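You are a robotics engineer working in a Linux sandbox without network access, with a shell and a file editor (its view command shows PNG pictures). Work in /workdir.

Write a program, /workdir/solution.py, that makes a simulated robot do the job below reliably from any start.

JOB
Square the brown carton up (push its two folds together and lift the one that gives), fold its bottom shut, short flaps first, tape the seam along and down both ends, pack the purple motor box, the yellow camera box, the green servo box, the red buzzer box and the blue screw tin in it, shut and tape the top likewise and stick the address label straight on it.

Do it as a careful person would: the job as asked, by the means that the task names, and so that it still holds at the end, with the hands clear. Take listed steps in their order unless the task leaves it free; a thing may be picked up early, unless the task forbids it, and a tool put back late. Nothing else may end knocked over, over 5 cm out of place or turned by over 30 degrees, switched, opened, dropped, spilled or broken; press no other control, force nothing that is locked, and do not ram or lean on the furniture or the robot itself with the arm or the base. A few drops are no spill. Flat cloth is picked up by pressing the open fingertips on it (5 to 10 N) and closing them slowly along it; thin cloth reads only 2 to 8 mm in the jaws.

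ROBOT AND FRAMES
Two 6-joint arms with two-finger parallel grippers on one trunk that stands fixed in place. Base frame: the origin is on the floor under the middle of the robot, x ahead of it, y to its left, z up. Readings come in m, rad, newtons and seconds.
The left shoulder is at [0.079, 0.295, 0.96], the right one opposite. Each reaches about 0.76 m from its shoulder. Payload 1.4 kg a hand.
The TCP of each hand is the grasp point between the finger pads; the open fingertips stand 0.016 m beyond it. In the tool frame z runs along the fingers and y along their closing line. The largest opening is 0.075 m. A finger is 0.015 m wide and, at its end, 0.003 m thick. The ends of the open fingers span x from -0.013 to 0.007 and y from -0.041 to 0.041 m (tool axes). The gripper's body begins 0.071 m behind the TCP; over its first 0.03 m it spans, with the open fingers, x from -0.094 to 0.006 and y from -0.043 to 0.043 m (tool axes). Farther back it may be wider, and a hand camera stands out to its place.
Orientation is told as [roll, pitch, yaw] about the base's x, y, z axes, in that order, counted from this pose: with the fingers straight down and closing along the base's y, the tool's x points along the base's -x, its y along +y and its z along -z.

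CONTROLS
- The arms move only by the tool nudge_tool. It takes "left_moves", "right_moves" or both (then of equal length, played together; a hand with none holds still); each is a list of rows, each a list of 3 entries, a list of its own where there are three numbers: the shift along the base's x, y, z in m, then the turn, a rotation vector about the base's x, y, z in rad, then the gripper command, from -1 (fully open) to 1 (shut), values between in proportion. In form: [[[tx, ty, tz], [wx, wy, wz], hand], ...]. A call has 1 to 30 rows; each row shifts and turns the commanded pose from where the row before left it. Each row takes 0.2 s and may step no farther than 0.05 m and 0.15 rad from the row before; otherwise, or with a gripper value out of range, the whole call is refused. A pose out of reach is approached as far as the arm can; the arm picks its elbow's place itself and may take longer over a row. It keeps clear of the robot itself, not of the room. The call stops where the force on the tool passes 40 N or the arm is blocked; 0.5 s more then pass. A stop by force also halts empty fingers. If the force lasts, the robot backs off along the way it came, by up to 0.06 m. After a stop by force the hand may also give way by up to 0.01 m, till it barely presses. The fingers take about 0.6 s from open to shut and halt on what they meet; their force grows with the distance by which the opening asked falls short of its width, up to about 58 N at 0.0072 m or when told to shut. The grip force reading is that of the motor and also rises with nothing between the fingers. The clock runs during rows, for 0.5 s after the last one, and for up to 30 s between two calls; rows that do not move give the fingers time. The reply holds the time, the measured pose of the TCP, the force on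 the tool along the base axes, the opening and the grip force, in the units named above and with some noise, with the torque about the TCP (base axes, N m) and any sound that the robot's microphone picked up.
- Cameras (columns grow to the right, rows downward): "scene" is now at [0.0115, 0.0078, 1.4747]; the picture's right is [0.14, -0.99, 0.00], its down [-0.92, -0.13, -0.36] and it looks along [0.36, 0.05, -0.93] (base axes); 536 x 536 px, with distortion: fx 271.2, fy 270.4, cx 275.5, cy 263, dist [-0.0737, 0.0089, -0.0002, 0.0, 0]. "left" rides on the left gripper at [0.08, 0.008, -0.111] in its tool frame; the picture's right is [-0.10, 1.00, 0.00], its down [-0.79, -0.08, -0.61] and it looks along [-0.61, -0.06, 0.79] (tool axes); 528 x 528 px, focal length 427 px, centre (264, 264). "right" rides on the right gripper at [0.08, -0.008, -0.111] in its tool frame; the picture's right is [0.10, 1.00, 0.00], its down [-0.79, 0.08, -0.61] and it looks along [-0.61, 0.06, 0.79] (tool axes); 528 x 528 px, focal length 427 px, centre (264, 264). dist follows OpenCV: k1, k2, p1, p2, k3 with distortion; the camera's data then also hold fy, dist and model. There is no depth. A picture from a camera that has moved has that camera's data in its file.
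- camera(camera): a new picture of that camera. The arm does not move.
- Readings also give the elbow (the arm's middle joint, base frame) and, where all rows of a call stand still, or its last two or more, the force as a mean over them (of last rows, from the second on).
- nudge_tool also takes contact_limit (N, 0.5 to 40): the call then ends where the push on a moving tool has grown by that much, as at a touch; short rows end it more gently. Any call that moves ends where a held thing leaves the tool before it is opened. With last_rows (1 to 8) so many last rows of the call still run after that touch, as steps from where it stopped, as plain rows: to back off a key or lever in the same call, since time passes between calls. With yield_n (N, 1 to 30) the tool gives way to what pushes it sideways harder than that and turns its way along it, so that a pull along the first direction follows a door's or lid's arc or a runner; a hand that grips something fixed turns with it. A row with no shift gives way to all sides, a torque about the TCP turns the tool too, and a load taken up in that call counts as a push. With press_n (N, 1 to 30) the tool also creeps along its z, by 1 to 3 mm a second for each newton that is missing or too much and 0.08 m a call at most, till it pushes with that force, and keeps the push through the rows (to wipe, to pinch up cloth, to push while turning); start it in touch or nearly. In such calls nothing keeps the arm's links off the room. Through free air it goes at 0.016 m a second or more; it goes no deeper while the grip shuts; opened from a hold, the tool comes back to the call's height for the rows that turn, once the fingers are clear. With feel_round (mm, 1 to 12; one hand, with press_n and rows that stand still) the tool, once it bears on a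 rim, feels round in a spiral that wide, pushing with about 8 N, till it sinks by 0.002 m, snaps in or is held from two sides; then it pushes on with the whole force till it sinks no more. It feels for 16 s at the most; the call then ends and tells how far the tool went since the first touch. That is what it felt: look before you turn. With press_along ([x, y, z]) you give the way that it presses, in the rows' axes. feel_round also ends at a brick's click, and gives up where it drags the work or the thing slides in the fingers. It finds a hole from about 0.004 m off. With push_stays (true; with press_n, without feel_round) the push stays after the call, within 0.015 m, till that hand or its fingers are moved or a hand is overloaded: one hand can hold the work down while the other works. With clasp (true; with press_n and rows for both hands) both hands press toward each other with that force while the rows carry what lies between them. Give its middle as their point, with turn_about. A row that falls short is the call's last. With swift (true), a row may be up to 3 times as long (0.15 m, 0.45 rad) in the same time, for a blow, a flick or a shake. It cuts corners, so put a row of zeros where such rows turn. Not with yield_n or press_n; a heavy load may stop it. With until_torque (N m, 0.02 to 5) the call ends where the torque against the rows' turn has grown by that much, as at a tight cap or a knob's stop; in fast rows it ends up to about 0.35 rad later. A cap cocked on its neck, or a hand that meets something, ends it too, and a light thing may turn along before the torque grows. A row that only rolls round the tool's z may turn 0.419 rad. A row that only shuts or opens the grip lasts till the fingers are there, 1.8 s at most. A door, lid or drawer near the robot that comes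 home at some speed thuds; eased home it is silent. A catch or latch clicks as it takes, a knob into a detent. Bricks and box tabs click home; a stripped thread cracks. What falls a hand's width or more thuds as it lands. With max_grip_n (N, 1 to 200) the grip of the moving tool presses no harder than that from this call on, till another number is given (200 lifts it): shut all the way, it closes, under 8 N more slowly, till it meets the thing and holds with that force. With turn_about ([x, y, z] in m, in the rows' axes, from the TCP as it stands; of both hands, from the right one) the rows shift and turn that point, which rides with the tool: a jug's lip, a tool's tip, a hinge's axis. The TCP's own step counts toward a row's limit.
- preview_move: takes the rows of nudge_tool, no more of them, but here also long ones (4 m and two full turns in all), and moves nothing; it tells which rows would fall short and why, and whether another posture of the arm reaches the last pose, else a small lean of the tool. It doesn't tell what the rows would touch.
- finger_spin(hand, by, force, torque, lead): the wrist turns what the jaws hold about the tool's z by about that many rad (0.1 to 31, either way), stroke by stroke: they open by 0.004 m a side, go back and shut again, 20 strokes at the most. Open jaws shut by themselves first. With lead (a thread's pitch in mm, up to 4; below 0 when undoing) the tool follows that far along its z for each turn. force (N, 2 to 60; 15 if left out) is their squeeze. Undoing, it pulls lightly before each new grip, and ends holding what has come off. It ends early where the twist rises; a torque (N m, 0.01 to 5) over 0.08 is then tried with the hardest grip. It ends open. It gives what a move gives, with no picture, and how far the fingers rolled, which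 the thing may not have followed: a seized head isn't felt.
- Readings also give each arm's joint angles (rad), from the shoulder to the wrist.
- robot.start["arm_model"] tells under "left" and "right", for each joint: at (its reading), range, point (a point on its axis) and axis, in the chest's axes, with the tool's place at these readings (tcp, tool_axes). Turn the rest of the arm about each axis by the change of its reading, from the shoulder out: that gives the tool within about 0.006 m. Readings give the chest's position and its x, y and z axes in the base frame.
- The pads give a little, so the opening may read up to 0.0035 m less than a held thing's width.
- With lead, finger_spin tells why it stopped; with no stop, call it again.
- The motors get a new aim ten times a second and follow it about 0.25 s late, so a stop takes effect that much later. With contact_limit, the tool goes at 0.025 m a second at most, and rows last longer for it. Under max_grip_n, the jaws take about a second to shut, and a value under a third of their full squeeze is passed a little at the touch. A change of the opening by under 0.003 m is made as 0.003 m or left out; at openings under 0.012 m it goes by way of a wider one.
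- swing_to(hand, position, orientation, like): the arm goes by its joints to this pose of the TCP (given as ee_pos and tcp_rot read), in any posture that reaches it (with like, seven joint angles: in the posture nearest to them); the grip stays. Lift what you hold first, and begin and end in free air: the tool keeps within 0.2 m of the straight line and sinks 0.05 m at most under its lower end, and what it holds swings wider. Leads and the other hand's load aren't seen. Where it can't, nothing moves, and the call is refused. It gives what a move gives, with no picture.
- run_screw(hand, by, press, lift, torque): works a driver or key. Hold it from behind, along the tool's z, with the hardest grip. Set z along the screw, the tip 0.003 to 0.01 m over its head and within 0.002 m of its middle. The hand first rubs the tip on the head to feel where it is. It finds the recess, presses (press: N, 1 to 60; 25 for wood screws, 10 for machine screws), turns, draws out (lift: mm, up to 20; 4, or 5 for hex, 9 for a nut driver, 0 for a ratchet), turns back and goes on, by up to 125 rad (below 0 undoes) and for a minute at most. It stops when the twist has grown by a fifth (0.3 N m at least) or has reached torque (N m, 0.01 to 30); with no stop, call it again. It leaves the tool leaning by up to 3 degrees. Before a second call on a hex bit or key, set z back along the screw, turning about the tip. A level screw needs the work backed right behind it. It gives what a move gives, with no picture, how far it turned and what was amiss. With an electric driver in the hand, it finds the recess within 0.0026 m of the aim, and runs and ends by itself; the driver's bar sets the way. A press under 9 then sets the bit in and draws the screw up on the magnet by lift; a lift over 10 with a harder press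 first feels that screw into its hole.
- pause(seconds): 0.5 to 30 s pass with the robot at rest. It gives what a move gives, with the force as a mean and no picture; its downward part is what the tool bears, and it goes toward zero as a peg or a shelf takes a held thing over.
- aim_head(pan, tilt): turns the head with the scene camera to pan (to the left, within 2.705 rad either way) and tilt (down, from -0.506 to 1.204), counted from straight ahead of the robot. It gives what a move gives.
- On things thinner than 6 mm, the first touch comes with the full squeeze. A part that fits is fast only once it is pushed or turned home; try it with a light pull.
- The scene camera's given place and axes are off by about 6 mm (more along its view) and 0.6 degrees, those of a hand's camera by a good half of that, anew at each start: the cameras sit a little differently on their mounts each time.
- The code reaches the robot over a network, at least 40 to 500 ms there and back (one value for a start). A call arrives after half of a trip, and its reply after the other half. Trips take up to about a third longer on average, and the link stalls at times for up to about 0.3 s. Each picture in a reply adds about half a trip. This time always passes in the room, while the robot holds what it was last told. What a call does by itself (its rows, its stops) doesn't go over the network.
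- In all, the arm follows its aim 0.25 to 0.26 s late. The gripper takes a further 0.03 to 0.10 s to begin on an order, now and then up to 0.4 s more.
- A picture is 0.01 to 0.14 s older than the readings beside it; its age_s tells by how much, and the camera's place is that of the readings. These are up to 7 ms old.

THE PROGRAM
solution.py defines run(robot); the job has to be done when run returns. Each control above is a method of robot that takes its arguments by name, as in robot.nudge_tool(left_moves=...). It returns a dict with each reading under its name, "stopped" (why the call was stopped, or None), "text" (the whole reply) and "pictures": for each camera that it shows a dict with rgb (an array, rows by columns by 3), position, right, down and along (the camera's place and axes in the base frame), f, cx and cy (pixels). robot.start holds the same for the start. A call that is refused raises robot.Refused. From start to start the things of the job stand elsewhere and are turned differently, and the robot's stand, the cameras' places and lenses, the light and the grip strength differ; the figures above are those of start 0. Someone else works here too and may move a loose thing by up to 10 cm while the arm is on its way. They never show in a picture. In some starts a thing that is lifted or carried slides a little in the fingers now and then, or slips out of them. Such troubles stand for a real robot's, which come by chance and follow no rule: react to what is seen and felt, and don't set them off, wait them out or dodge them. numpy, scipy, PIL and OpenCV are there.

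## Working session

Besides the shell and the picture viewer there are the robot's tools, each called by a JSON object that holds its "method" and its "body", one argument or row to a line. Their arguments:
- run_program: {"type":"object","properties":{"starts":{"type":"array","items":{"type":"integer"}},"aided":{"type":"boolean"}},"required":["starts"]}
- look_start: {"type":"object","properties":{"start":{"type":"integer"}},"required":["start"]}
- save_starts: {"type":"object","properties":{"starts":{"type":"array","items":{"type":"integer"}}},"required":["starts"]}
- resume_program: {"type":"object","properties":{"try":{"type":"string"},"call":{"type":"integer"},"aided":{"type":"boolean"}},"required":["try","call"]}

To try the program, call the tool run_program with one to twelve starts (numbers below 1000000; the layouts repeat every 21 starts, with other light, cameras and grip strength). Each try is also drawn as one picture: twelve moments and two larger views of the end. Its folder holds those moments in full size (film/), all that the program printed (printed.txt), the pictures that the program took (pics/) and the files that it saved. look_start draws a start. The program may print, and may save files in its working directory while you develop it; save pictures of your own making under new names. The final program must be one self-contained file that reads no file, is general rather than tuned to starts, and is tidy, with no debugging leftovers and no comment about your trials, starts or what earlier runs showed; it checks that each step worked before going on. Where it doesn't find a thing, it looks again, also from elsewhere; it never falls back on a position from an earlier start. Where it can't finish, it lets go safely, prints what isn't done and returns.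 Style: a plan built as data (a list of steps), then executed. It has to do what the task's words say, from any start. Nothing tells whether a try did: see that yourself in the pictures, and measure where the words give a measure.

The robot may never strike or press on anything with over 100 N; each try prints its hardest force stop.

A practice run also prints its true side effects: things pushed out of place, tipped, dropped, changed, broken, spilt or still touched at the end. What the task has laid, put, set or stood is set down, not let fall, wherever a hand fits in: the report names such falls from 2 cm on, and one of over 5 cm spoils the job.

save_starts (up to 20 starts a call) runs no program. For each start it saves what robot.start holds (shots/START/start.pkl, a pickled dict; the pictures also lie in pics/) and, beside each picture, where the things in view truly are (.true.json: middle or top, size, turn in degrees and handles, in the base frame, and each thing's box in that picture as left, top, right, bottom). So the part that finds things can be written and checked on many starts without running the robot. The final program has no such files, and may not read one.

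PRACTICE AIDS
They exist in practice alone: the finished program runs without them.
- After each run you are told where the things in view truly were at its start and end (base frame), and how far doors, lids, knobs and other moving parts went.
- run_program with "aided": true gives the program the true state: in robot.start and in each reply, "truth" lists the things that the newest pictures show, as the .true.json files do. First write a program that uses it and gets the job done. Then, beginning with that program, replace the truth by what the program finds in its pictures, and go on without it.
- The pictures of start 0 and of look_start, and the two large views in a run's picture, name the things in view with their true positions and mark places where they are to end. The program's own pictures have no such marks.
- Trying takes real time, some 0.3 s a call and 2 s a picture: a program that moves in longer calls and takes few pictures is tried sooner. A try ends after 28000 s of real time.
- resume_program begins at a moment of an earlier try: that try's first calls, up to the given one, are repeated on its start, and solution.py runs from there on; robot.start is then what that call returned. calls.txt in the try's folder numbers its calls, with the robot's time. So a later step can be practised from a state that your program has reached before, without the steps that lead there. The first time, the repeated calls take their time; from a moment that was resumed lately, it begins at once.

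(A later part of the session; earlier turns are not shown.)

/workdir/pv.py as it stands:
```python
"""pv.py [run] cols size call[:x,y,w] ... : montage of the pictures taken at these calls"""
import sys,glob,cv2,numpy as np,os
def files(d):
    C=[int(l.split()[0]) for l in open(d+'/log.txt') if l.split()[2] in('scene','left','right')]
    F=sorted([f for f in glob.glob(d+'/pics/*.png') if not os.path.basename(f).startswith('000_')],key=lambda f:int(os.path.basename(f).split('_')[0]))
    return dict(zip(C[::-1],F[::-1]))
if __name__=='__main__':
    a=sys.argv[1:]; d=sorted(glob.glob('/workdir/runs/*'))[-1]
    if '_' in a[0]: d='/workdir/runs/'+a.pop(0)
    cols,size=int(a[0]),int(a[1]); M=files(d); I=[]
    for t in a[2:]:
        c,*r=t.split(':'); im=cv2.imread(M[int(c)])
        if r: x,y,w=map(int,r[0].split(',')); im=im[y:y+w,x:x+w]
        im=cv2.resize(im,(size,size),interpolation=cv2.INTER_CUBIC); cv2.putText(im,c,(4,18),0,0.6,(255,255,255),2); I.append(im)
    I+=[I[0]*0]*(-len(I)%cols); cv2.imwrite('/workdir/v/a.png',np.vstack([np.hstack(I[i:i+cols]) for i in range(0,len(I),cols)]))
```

View /workdir/v/a.png

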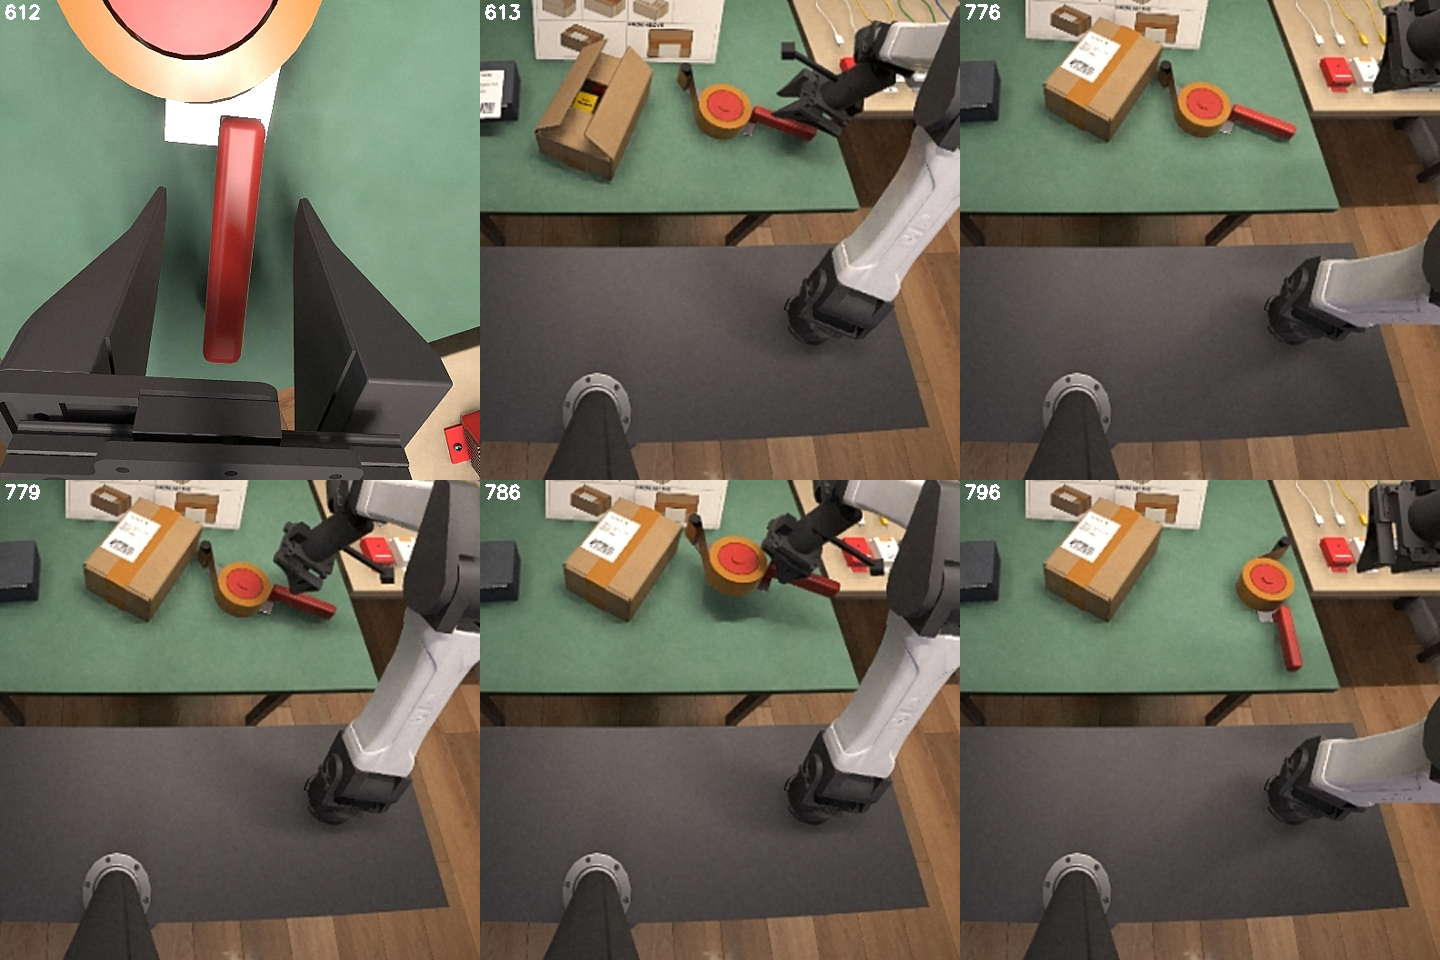

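```bash
cd /workdir; sed -n '718,775p' runs/095_start40/log.txt | cut -c1-150; cat src/l_label.py; ls runs/095_start40/film; python pv.py 095_start40 2 600 720:150,200,200 754:150,200,200
```

```text
718 1410 21 lay_label:2609/travel:1272 lF[ 0 -1  2] o31.9 376.4,227.7,74.0  
719 0 left lay_label:2610/confirm:1367   
720 0 scene lay_label:2610/confirm:1367   
721 1412 1 lay_label:2611/follow:541 lF[1 0 3] o31.9 374.2,228.7,74.7  
722 1413 3 lay_label:2611/follow:541 lF[-1  0  3] o31.9 394.4,233.6,76.1  
723 1414 2 lay_label:2611/follow:541 lF[-3  0  3] o31.9 412.4,230.3,79.0  
724 1416 2 lay_label:2611/follow:541 lF[-2  0  2] o31.9 423.0,233.7,75.6  
725 1417 2 lay_label:2611/follow:541 lF[-1  0  4] o31.9 433.9,232.8,76.3  
726 1419 4 stick_label:2649/lay_label:2612 lF[-3 -1  6] o0.2 437.1,233.0,82.1  
727 1420 2 lay_label:2613/follow:541 lF[ 2 -1 -5] o0.2 433.5,233.7,87.0  
728 1421 3 lay_label:2613/follow:541 lF[ 3 -1 -4] o0.2 424.5,230.4,105.0  
729 1423 4 lay_label:2613/follow:541 lF[ 4  0 -3] o0.2 411.1,231.8,130.6  
730 1425 4 lay_label:2613/follow:541 lF[ 4  0 -2] o0.2 395.5,230.2,154.9  
731 1427 6 lay_label:2613/follow:541 lF[ 1  2 -3] o0.2 384.2,230.6,194.7  
732 1429 9 lay_label:2618/travel:1272 lF[-2  3  2] o0.0 436.6,53.1,188.8  
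733 1431 3 lay_label:2620/follow:541 lF[0 1 4] o0.2 437.4,51.8,171.0  
734 1432 2 lay_label:2620/follow:541 lF[0 0 3] o0.2 438.1,50.6,162.4  
735 1433 2 lay_label:2620/follow:541 lF[1 1 3] o0.2 436.3,51.1,149.2  
736 1434 3 lay_label:2620/follow:541 lF[1 0 2] o0.2 428.4,50.9,135.6  
737 1436 3 lay_label:2620/follow:541 lF[ 0 -1  2] o0.2 423.6,55.5,119.8  
738 1437 2 lay_label:2620/follow:541 lF[2 0 4] o0.2 421.4,56.3,111.0  
739 1438 2 lay_label:2620/follow:541 lF[ 1 -1  3] o0.2 421.2,57.0,103.0  
740 1443 18 lay_label:2621/travel:1272 rF[-10  -4  -1] o0.0 492.7,28.0,121.6  
741 1444 1 lay_label:2622/dab:2598 rF[-1  0  2] o0.0 490.1,27.5,105.1  
742 1446 5 dab:2600/press:545 rF[-7 -3  7] o0.0 490.2,25.5,96.0  
743 1448 3 stick_label:2649/lay_label:2623 rF[ 2  2 -2] o0.0 494.8,30.7,116.7  
744 1449 2 lay_label:2624/dab:2598 rF[ 6  3 -1] o0.0 455.5,38.7,99.6  
745 1450 5 dab:2600/press:545 rF[ 3  1 10] o0.0 463.7,38.7,96.7  
746 1452 4 stick_label:2649/lay_label:2625 lF[ 1  0 -1] o14.3 421.8,57.1,105.4  
747 1454 2 lay_label:2626/follow:541 lF[ 3 -2 -3] o14.3 414.9,58.6,111.5  
748 1455 2 lay_label:2626/follow:541 lF[ 3 -2 -4] o14.3 404.1,64.6,108.6  
749 1456 2 lay_label:2626/follow:541 lF[ 2 -1 -4] o14.3 398.7,65.9,115.6  
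750 1457 3 lay_label:2626/follow:541 lF[ 2 -1 -4] o14.3 382.1,72.5,112.8  
751 1459 5 lay_label:2626/follow:541 lF[ 2 -2 -4] o14.3 367.0,76.8,151.9  
752 1461 3 stick_label:2649/lay_label:2627 rF[ 1  1 -2] o0.0 464.1,42.5,117.0  
753 1466 23 park:1292/travel_both:1283 lF[ 0  1 -2] o14.3 341.9,422.7,291.7 rF[ 1 -1 -1] o0.0 341.9,-417.3,294.5  
754 0 scene stick_label:2650/look:1343   
755 1471 15 rub_label:2636/travel:1272 lF[-8  4  0] o0.0 476.0,38.3,119.2  
756 1472 1 rub_label:2638/dab:2598 lF[-1  0  2] o0.0 472.3,39.0,103.0  
757 1475 8 dab:2600/press:545 lF[-3  2  6] o69.3 467.7,42.9,93.9  
758 1476 3 stick_label:2654/rub_label:2639 lF[-2  0 -2] o0.0 475.5,38.4,102.0  
759 1477 2 rub_label:2638/dab:2598 lF[1 0 1] o0.0 486.6,61.7,101.2  
760 1480 8 dab:2600/press:545 lF[3 0 8] o69.1 471.4,67.2,94.3  
761 1482 3 stick_label:2654/rub_label:2639 lF[-7  3 -1] o0.0 486.4,62.5,106.1  
762 1484 3 rub_label:2638/dab:2598 lF[ 1 -1  1] o0.0 464.0,15.0,101.5  
763 1487 8 dab:2600/press:545 lF[-7  4  8] o69.7 449.5,21.6,94.5  
764 1489 3 stick_label:2654/rub_label:2639 lF[ 5 -2 -1] o0.0 462.7,13.6,102.5  
765 1490 3 rub_label:2638/dab:2598 lF[ 5 -3 -1] o0.0 438.9,51.1,98.3  
766 1493 8 dab:2600/press:545 lF[-4  2  9] o69.5 428.3,59.2,93.8  
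767 1495 3 stick_label:2654/rub_label:2639 lF[ 2 -1 -2] o0.0 439.6,51.9,102.1  
768 1496 2 rub_label:2638/dab:2598 lF[0 0 0] o0.0 451.3,74.8,101.0  
769 1499 8 dab:2600/press:545 lF[ 2  0 10] o70.0 437.4,84.0,93.8  
770 1501 3 stick_label:2654/rub_label:2639 lF[ 4 -2 -2] o0.0 451.2,75.8,102.1  
771 1502 3 rub_label:2638/dab:2598 lF[-2  1  0] o0.0 430.7,29.0,100.7  
772 1505 8 dab:2600/press:545 lF[-10   3   4] o69.3 421.2,36.8,90.4  
773 1507 3 stick_label:2654/rub_label:2639 lF[ 5 -3  0] o0.0 431.3,28.4,101.9  
774 1508 1 stick_label:2654/rub_label:2640 lF[ 1 -1 -2] o0.0 436.4,25.9,131.4  
775 1512 15 park:1294/travel:1272 lF[3 1 2] o0.0 337.4,419.0,291.7  

# ---------------------------------------------------------------------------------------------------------------------
# The label
# ---------------------------------------------------------------------------------------------------------------------

LABEL_BITE = 0.018                                      # how far the fingertips reach over the label's free end
LABEL_ASIDE = 0.033                                     # from the seam to the label's middle


def label_axes(ahead, slope, swing, turn):
    """Tool axes with the jaws above and below a label that slopes down ahead; the fingers are swung in its plane."""
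    down, across = times(cos(slope), ahead) - times(sin(slope), Z), np.cross(Z, ahead)
    return tool(times(cos(swing), down) + times(sin(swing), across),
                times(turn * cos(swing), across) - times(turn * sin(swing), down))


def plan_label(cell):
    """Waypoints for the left hand to pull the label off the feeder and to lay it on the carton."""
    (centre, A), carton = cell.world[FEEDER].pose(), cell.carton
    inwards, ahead = -A[:, 0], carton.side(X)[2]
    slope, swing, turn, side = options((20, 28, 36), range(-60, 61, 15), (-1, 1), (1, -1))
    s = LABEL_BITE - LABEL[0] / 2 - vec(0.058, 0.038, 0.023, 0.01, 0, 0.002, 0.01, 0.023, 0.038, 0.048)
    z = vec(0.005, 0, 0, 0, 0, 0.012, 0.03, 0.055, 0.08, 0.12)
    taking = at(centre + times(s, inwards) + times(z, Z), label_axes(inwards, slope, swing, turn), TIP)
    z = vec(0.1, 0.08, 0.068, 0.055, 0.04, 0.025, 0.014, 0.007)
    s = np.r_[[-0.02] * 3, LABEL[0] / 2 - np.sqrt((LABEL[0] - LABEL_BITE) ** 2 - z[3:] ** 2)]
    s, z = np.r_[s, s[-1] - vec(0.008, 0.016, 0.025, 0.04, 0.06)], np.r_[z, 0.0146, 0.016, 0.018, 0.021, 0.05]
    middle = carton.pose()[0] + HALF[2] * Z + times(side * LABEL_ASIDE, np.cross(Z, ahead))
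    laying = at(middle + times(s, ahead) + times(z, Z), label_axes(ahead, np.maximum(slope - 6, 22), swing, turn), TIP)
    poses = [np.concatenate([np.broadcast_to(part, taking[0].shape[:1] + (count,) + part.shape[2:])
                             for part, count in zip(pair, (10, len(s)))], 1) for pair in zip(taking, laying)]
    top = Box(*carton.pose(), HALF - 0.024 * Z)
    cost = 0.01 * slope + 0.003 * np.abs(swing) + 0.03 * (turn - side)
    choice = best_of(cell.choose('left', poses, 0.03, cost, (FEEDER, CARTON), [top]))
    return choice.way[:10], choice.way[10:], middle[choice.index, 0], ahead


def plan_dabs(cell, hand, points, ahead, swings, width=0.0, other=None):
    """A choice of waypoints for the fingertips: over, close to and on each of some points on the carton."""
    across = np.cross(Z, ahead)
    pitch, swing, turn = options((10, 20, 30, 40), swings, (1, -1))
    R = tool(leaning(yawed(swing) @ across, pitch), times(turn, across))
    poses = at((points[:, None] + times(vec(0.025, 0.007, 0), Z)).reshape(-1, 3), R, TIP + 0.002 * Z)
    top = Box(*cell.carton.pose(), HALF - 0.022 * Z)
    return cell.choose(hand, poses, width, 0.003 * pitch, (CARTON,), [top], other, 0.02)


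def dab(cell, hand, way, widths=(0,)):
    """Presses the fingertips on a point, and goes on pressing while the jaws move through some widths."""
    servo = Servo(cell.rig)
    servo.go({hand: way[1] + (0,)}, step=0.02)
    servo.lead[hand] = level(servo.lead[hand])
    servo.press({hand: [way[2] + (width,) for width in widths]}, {hand: 8 * Z}, step=0.006, hold=1)


def lay_label(cell, taking, laying, middle, ahead):
    """The left hand lays the label down, far end first; the right one presses it on before the left one lets go."""
    rig, servo = cell.rig, Servo(cell.rig)
    holding = rig.arms['left'].balls(rig.arms['left'].joints(*laying[7]), hand_balls(0.014))
    dabs = best_of(plan_dabs(cell, 'right', middle + times(vec(0.038, 0.005), ahead), ahead, range(0, 360, 30),
                             other=holding)).way
    cell.travel('left', taking[0], 0.032)
    taking = cell.confirm(FEEDER, taking, 'left', 'scene')
    servo.follow('left', taking[:5], 0.008)
    rig.jaws('left', 0, max_grip_n=200)
    servo.follow('left', taking[5:], 0.008)
    cell.expect(FEEDER, loaded=False)
    R = laying[0][1]
    cell.load['left'] = np.array([np.r_[TIP + (s * ahead + y * np.cross(Z, ahead) + z * Z) @ R, 0.02]
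                                  for y in (-0.02, 0.02) for s, z in ((0.02, -0.012), (0.06, -0.045))])
    cell.travel('left', laying[0])
    cell.load['left'], servo = NO_LOAD, Servo(rig)
    servo.follow('left', laying[1:8], 0.008)
    cell.travel('right', dabs[0], 0)
    dab(cell, 'right', dabs[:3])
    rig.go({'right': [dabs[1], dabs[0]]}, step=0.02)
    dab(cell, 'right', dabs[3:])
    rig.jaws('left', 0.014)
    servo.follow('left', laying[8:], 0.008)
    rig.go({'right': [dabs[4], dabs[3]]}, step=0.02)


def rub_label(cell, label):
    """Rubs the label on by spreading the fingertips on it, which does not drag the carton along."""
    middle, R = label.pose()
    points = middle + grid((0.018, -0.018), (0, 0.026, -0.026), [-0.001]).T @ R.T
    choice = best_of(*(plan_dabs(cell, hand, points, R[:, 0], (0, 180), OPEN) for hand in SIDE))
    hand = choice.hand
    cell.travel(hand, choice.way[0], 0)
    for i in range(0, len(choice.way), 3):
        dab(cell, hand, choice.way[i:i + 3], (0, 0, 0.025, 0.05, 0.07))
        cell.rig.go({hand: [choice.way[i + 1], shifted(choice.way[i + 1], 0.005 * Z) + (0,)]}, step=0.02, hold=1)
    cell.rig.nudge(hand, 0.03 * Z)


def stick_label(cell):
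    cell.look(CARTON)
    feeder = cell.world[FEEDER].changed(loaded=True)
    cell.world.things[FEEDER], result = cell.world.refine(FEEDER, feeder, cell.pictures('scene'))
    require(result.match > GOOD_MATCH, 'there is no label on the feeder')
    taking, laying, middle, ahead = plan_label(cell)
    lay_label(cell, taking, laying, middle, ahead)
    cell.look(CARTON)
    label, result = cell.world.refine(CARTON, Label(level(middle, bearing(ahead))), cell.pictures('scene'), 2)
    require(result.match > GOOD_MATCH, 'the label is not on the carton')
    require(abs(wrap(label.place[2] - cell.carton.place[2], 180)) < 8, 'the label is askew')
    rub_label(cell, label)
00_0s.png
01_435s.png
02_780s.png
03_910s.png
04_1026s.png
05_1147s.png
06_1201s.png
07_1249s.png
08_1371s.png
09_1467s.png
10_1526s.png
11_1543s.png
```

View /workdir/v/a.png

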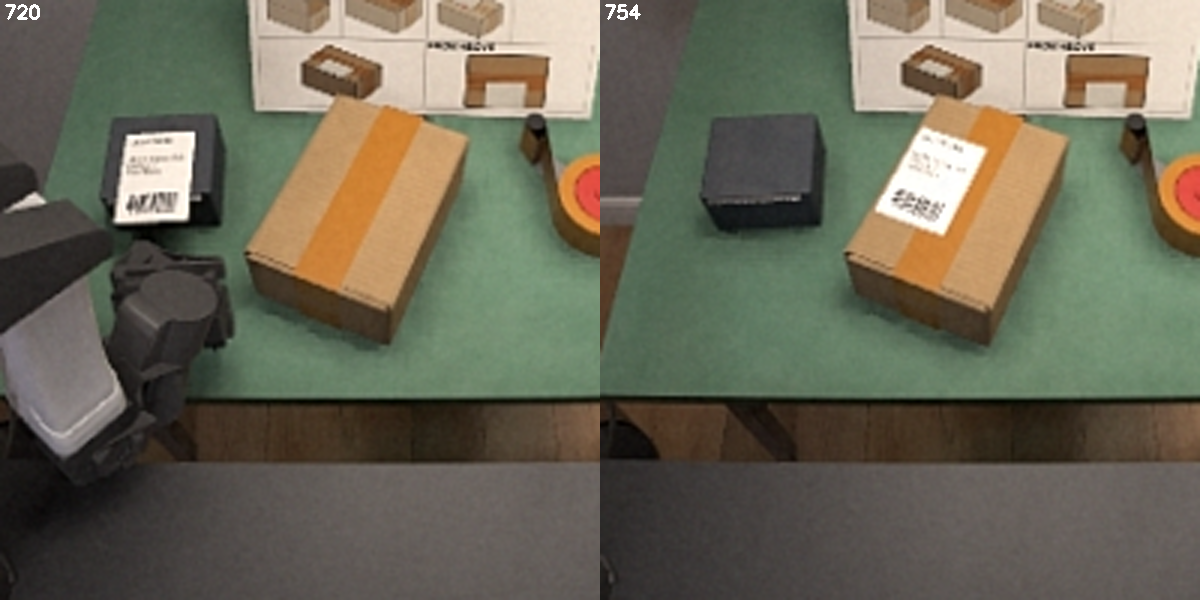

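```bash
cd /workdir; cat src/j_packing.py; python pv.py 095_start33 3 500 105:200,150,260 107 108:200,150,260 111:200,150,260 114:200,150,260 127:200,150,260
```

```text
# ---------------------------------------------------------------------------------------------------------------------
# Picking the things up, setting them aside and packing them
# ---------------------------------------------------------------------------------------------------------------------

# The hand that packs a thing, its place in the carton (to the left, ahead) and how far the hand may lean there. The
# places leave room for the short flaps to be folded far in.
Slot = namedtuple('Slot', 'hand left ahead leans')
SLOTS = {TIN: Slot('right', 0.085, 0, (36, 50)), RED: Slot('left', -0.068, 0, (25, 40)),
         GREEN: Slot('right', 0.027, 0.027, (12, 25)), YELLOW: Slot('right', -0.018, 0.027, (5, 12)),
         PURPLE: Slot('left', 0, -0.028, (5, 15))}
FLOOR = TABLE + 0.0065
Grasp = namedtuple('Grasp', 'choice pitch width')
Held = namedtuple('Held', 'name item width pose way')   # its pose in the tool frame, and the way it was taken by


def grasps(item, awkward=False):
    """Ways to take a thing from above: groups of (facing, pitch, offset from its middle, width between the jaws).
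    For packing, an oblong thing is taken by its ends, so that it comes to lie across the carton."""
    pitches = range(-15 * awkward, 56, 5)
    if item.round:
        return [(*options(range(0, 360, 15), pitches, [0]), item.size[0])]
    groups = ((90, 270), *item.size[:2]), ((0, 180), *item.size[1::-1])
    return [(*options(item.place[2] + vec(*turns), pitches, vec(0, 1, -1)[:1 + 2 * awkward] * (depth / 2 - 0.011)), width)
            for turns, width, depth in groups[:1 + int(awkward or item.size[0] == item.size[1])]]


def grasp_poses(item, facing, pitch, offset, heights):
    point = level(item.place, TABLE + max(item.size[2] - 0.012, 0.02)) + times(offset, heading(facing))
    return point + times(heights, Z), tool(leaning(heading(facing), pitch), -heading(facing))


def plan_grasp(cell, name):
    """The best grasp from which a thing can be lowered into its slot."""
    item, slot, found = cell.world[name], SLOTS[name], []
    for (facing, pitch, offset, width), slack in itertools.product(grasps(item), (0.02, 0.013)):
        mismatch = np.abs(pitch - np.clip(pitch, *slot.leans))
        cost = 0.006 * mismatch + 0.001 * np.abs(pitch - np.mean(slot.leans)) + 9 * (mismatch > 25) - 15 * slack
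        poses = grasp_poses(item, facing, pitch, offset, vec(0.06, 0.03, 0))
        choice = cell.choose(slot.hand, poses, width + slack, cost, (name, BENCH), room=0.008)
        if choice.way and mismatch[choice.index] <= 25:
            found.append(Grasp(choice, pitch[choice.index, 0], width + slack))
    return max(found, key=lambda grasp: grasp.choice.score, default=None)


def pick(cell, name, hand, way, width):
    """Takes a thing by way of three waypoints and lifts it."""
    rig = cell.rig
    cell.travel(hand, way[0], width)
    way = cell.confirm(name, way, hand, 'scene')
    Servo(rig).follow(hand, [way[1], way[2], way[2]])
    item = cell.world[name]
    if np.abs(rig.jaws(hand, 0, max_grip_n=20) - item.size).min() > 0.006:
        rig.jaws(hand, width)
        rig.move({hand: way[0]}, 0.02)
        raise Trouble(f'the fingers missed the {name}')
    (p, R), (centre, axes) = rig.pose(hand), cell.world.things.pop(name).pose()
    spot = (centre - p) @ R * vec(1, 0, 1)
    cell.load[hand] = np.array([np.r_[spot, norm(item.size) / 2 - 0.008]])
    cell.held[hand] = Held(name, item, rig.opening(hand), (spot, R.T @ axes), way)
    with carrying(cell, hand):
        rig.go({hand: way[0]}, step=0.02)


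@contextlib.contextmanager
def carrying(cell, hand):
    """Watches over the thing in a hand. If it gets lost on the way, it has to be looked for afresh."""
    held = cell.held[hand]
    try:
        yield
    finally:
        if cell.rig.opening(hand) < held.width - 0.008:
            cell.load[hand], cell.world.things[held.name] = NO_LOAD, cell.held.pop(hand).item
            cell.lost.add(held.name)
            raise Trouble(f'the {held.name} slipped out of the fingers')


def set_down(cell, hand, way, into=None):
    """Lowers the thing in a hand along some waypoints, opens the jaws a little and comes back the same way."""
    servo = Servo(cell.rig)
    with carrying(cell, hand):
        cell.travel(hand, way[0])
        way = cell.confirm(into, way, 'scene') if into else way
        for pose in way:
            servo.go({hand: pose}, step=0.015)
            require(cell.rig.opening(hand) > cell.held[hand].width - 0.008, 'the hand is empty')
    cell.rig.jaws(hand, cell.held.pop(hand).width + 0.012)
    cell.load[hand] = NO_LOAD
    cell.rig.go({hand: [shifted(pose, servo.lead[hand]) for pose in way[-2::-1]]}, step=0.02)


def free_places(cell, name, keep_out):
    """Places on the table for a thing, the best first: near, clear of all else, and outside the work's area."""
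    item, world = cell.world[name], cell.world
    points = grid(np.arange(0.28, 0.66, 0.015), np.arange(-0.5, 0.5, 0.015), [TABLE + item.height]).T
    points = points[(world[BENCH].room(points) > 0.035) & (norm(points - item.pose()[0]) < 0.3)]
    gap = box_gaps(points[:, None], 0.03, world.boxes(name, BENCH)).min(1)
    if keep_out:
        gap = np.minimum(gap, (norm(points[:, None] - keep_out[0]) - keep_out[1]).min(1) - 0.022)
    middle = level(work_spot(cell, TAPING_SPOT), points[0, 2])
    cost = (0.3 * norm(points - item.pose()[0]) + 2 * np.maximum(0.04 - gap, 0)
            + 2 * np.maximum(0.21 - norm(points - middle), 0)
            + np.maximum(0.04 - box_gaps(points[:, None], 0.03, (cell.gun_rest or world[GUN]).boxes()).min(1), 0))
    return points[gap > 0.012][np.argsort(cost[gap > 0.012])]


def set_aside(cell, name, keep_out=None):
    """Moves a thing to a free place, turned so that it can be packed from there. Returns whether there was a way."""
    item, world, home = cell.world[name], cell.world, cell.rig.arms[SLOTS[name].hand].home
    blocked = None
    for point in free_places(cell, name, keep_out)[:120:3]:
        moved = item.changed(place=level(point, bearing(point - home) + 90))
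        cell.world = world.having({name: moved})
        later = plan_grasp(cell, name)
        cell.world = world
        if not later or later.choice.blockers:
            continue
        found, period = [], 180 if item.size[0] > item.size[1] else 90
        for (facing, pitch, offset, width), hand, slack in itertools.product(grasps(item, True), SIDE, (0.02, 0.013)):
            turn = wrap(moved.place[2] - item.place[2], period) * (not item.round)
            poses = zip(grasp_poses(item, facing, pitch, offset, vec(0.06, 0.03, 0)),
                        grasp_poses(moved, facing + turn, pitch, offset, vec(0.06, 0.02, 0.001)))
            poses = [np.concatenate([np.broadcast_to(part, (len(pitch), 3) + part.shape[2:]) for part in pair], 1)
                     for pair in poses]
            cost = 0.002 * np.abs(pitch) + 12 * np.abs(offset) - 15 * slack
            choice = cell.choose(hand, poses, width + slack, cost, (name, BENCH), room=0.008)
            found.append((choice, width + slack))
        choice, width = max(found, key=lambda pair: pair[0].score)
        if choice.way and not choice.blockers:
            break
        blocked = blocked or choice.blockers and choice
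    else:
        if blocked:
            raise InTheWay(blocked.blockers, blocked.swept)
        return False
    pick(cell, name, choice.hand, choice.way[:3], width)
    set_down(cell, choice.hand, choice.way[3:])
    cell.world.things[name] = moved
    return True


def plan_descent(cell, name, grasp):
    """Waypoints that lower the thing in the hand into its slot."""
    slot, carton = SLOTS[name], cell.carton
    (_, item, width, held, _), left = cell.held[slot.hand], carton.side(Y)[2]
    ahead, inwards = away(left), -left * SIDE[slot.hand]
    lean, extra = options(np.linspace(*slot.leans, 4), range(0, 41, 8))
    u = vec(1, 0.75, 0.5, 0.25, 0.1, 0)
    R = about(np.cross(-Z, ahead), 7 * slot.ahead / 0.027) @ tool(leaning(inwards, lean), -inwards)
    corners = held[0] + grid(*((-h, h) for h in item.size / 2 * (0.85, 0.85, 1) ** np.int_(item.round))).T @ held[1].T
    drop = apply(R[:, :, None], corners)[..., 2].min(-1)
    middle = level(carton.place) + left * slot.left + ahead * slot.ahead
    p = level(middle - apply(R, held[0])) + times(FLOOR + 0.001 - drop, Z)
    p = p + times(u, 0.165 * Z - 0.6 * slot.ahead * ahead)
    outwards = heading(bearing(middle - cell.rig.arms[slot.hand].home))
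    R = about(np.cross(outwards, Z), extra * np.maximum(2 * u - 1, 0)) @ R
    walls = [plate._replace(half=plate.half - 0.004) for plate in carton.boxes()]
    cost = 0.006 * np.abs(lean - grasp.pitch) + 0.002 * extra
    return best_of(cell.choose(slot.hand, (p, R), width + 0.004, cost, (CARTON, BENCH), walls, room=0.008)).way


def in_carton(cell, name, pictures):
    """Whether pictures show a thing's colour inside the carton."""
    item, (p, R) = Item(name), cell.carton.pose()
    points = level(p, FLOOR + 0.8 * item.size[2]) + grid(np.arange(-0.104, 0.105, 0.004),
                                                         np.arange(-0.068, 0.069, 0.004), [0]).T @ R.T
    for picture in pictures:
        shown = points[sample(picture.likeness(item.colour) * picture.clear, picture.project(points)[:, None])[:, 0] > 0.5]
        for plate in cell.carton.solids():
            shown = shown[entry(plate.corners, picture.p, shown - picture.p) > 1]
        if len(shown) * 0.004 ** 2 > 0.15 * item.area:
            return True
    return False


def make_graspable(cell, name):
    """Sets a thing down where the packing hand can take it; if it stands too near the carton, that goes away first."""
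    if not set_aside(cell, name):
        carton = cell.carton
        drag(cell, carton.place + 0.06 * unit(level(carton.place - cell.world[name].place)))
        cell.look(CARTON, name)
        require(set_aside(cell, name, carton.surroundings(0.03)), f'the {name} cannot be taken')
    cell.look(name)


def is_packed(cell, name, closely):
    """Looks for a thing in the carton: with the head, and closely with a hand as well."""
    cell.park()
    if in_carton(cell, name, cell.pictures('scene')):
        return True
    views = (cell.view(hand, cell.carton.pose()[0], 0.1 * X - 0.25 * SIDE[hand] * Y - Z, 0.3) for hand in SIDE)
    return closely and any(in_carton(cell, name, [view]) for view in views)


def pack(cell, name):
    hand = SLOTS[name].hand
    cell.look(CARTON)
    if not is_packed(cell, name, name in cell.lost):
        cell.look(name)
        if not plan_grasp(cell, name):
            make_graspable(cell, name)
        slide_to(cell, PACKING_SPOT, 2)
        require(grasp := plan_grasp(cell, name), f'the {name} cannot be taken')
        item = cell.world[name]
        pick(cell, name, hand, best_of(grasp.choice).way, grasp.width)
        set_down(cell, hand, plan_descent(cell, name, grasp), CARTON)
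        if not in_carton(cell, name, cell.pictures(hand, 'scene')) and not is_packed(cell, name, True):
            cell.world.things[name] = item
            cell.lost.add(name)
            raise Trouble(f'the {name} is not in the carton')
    cell.world.things.pop(name, None)
    cell.lost.discard(name)
```

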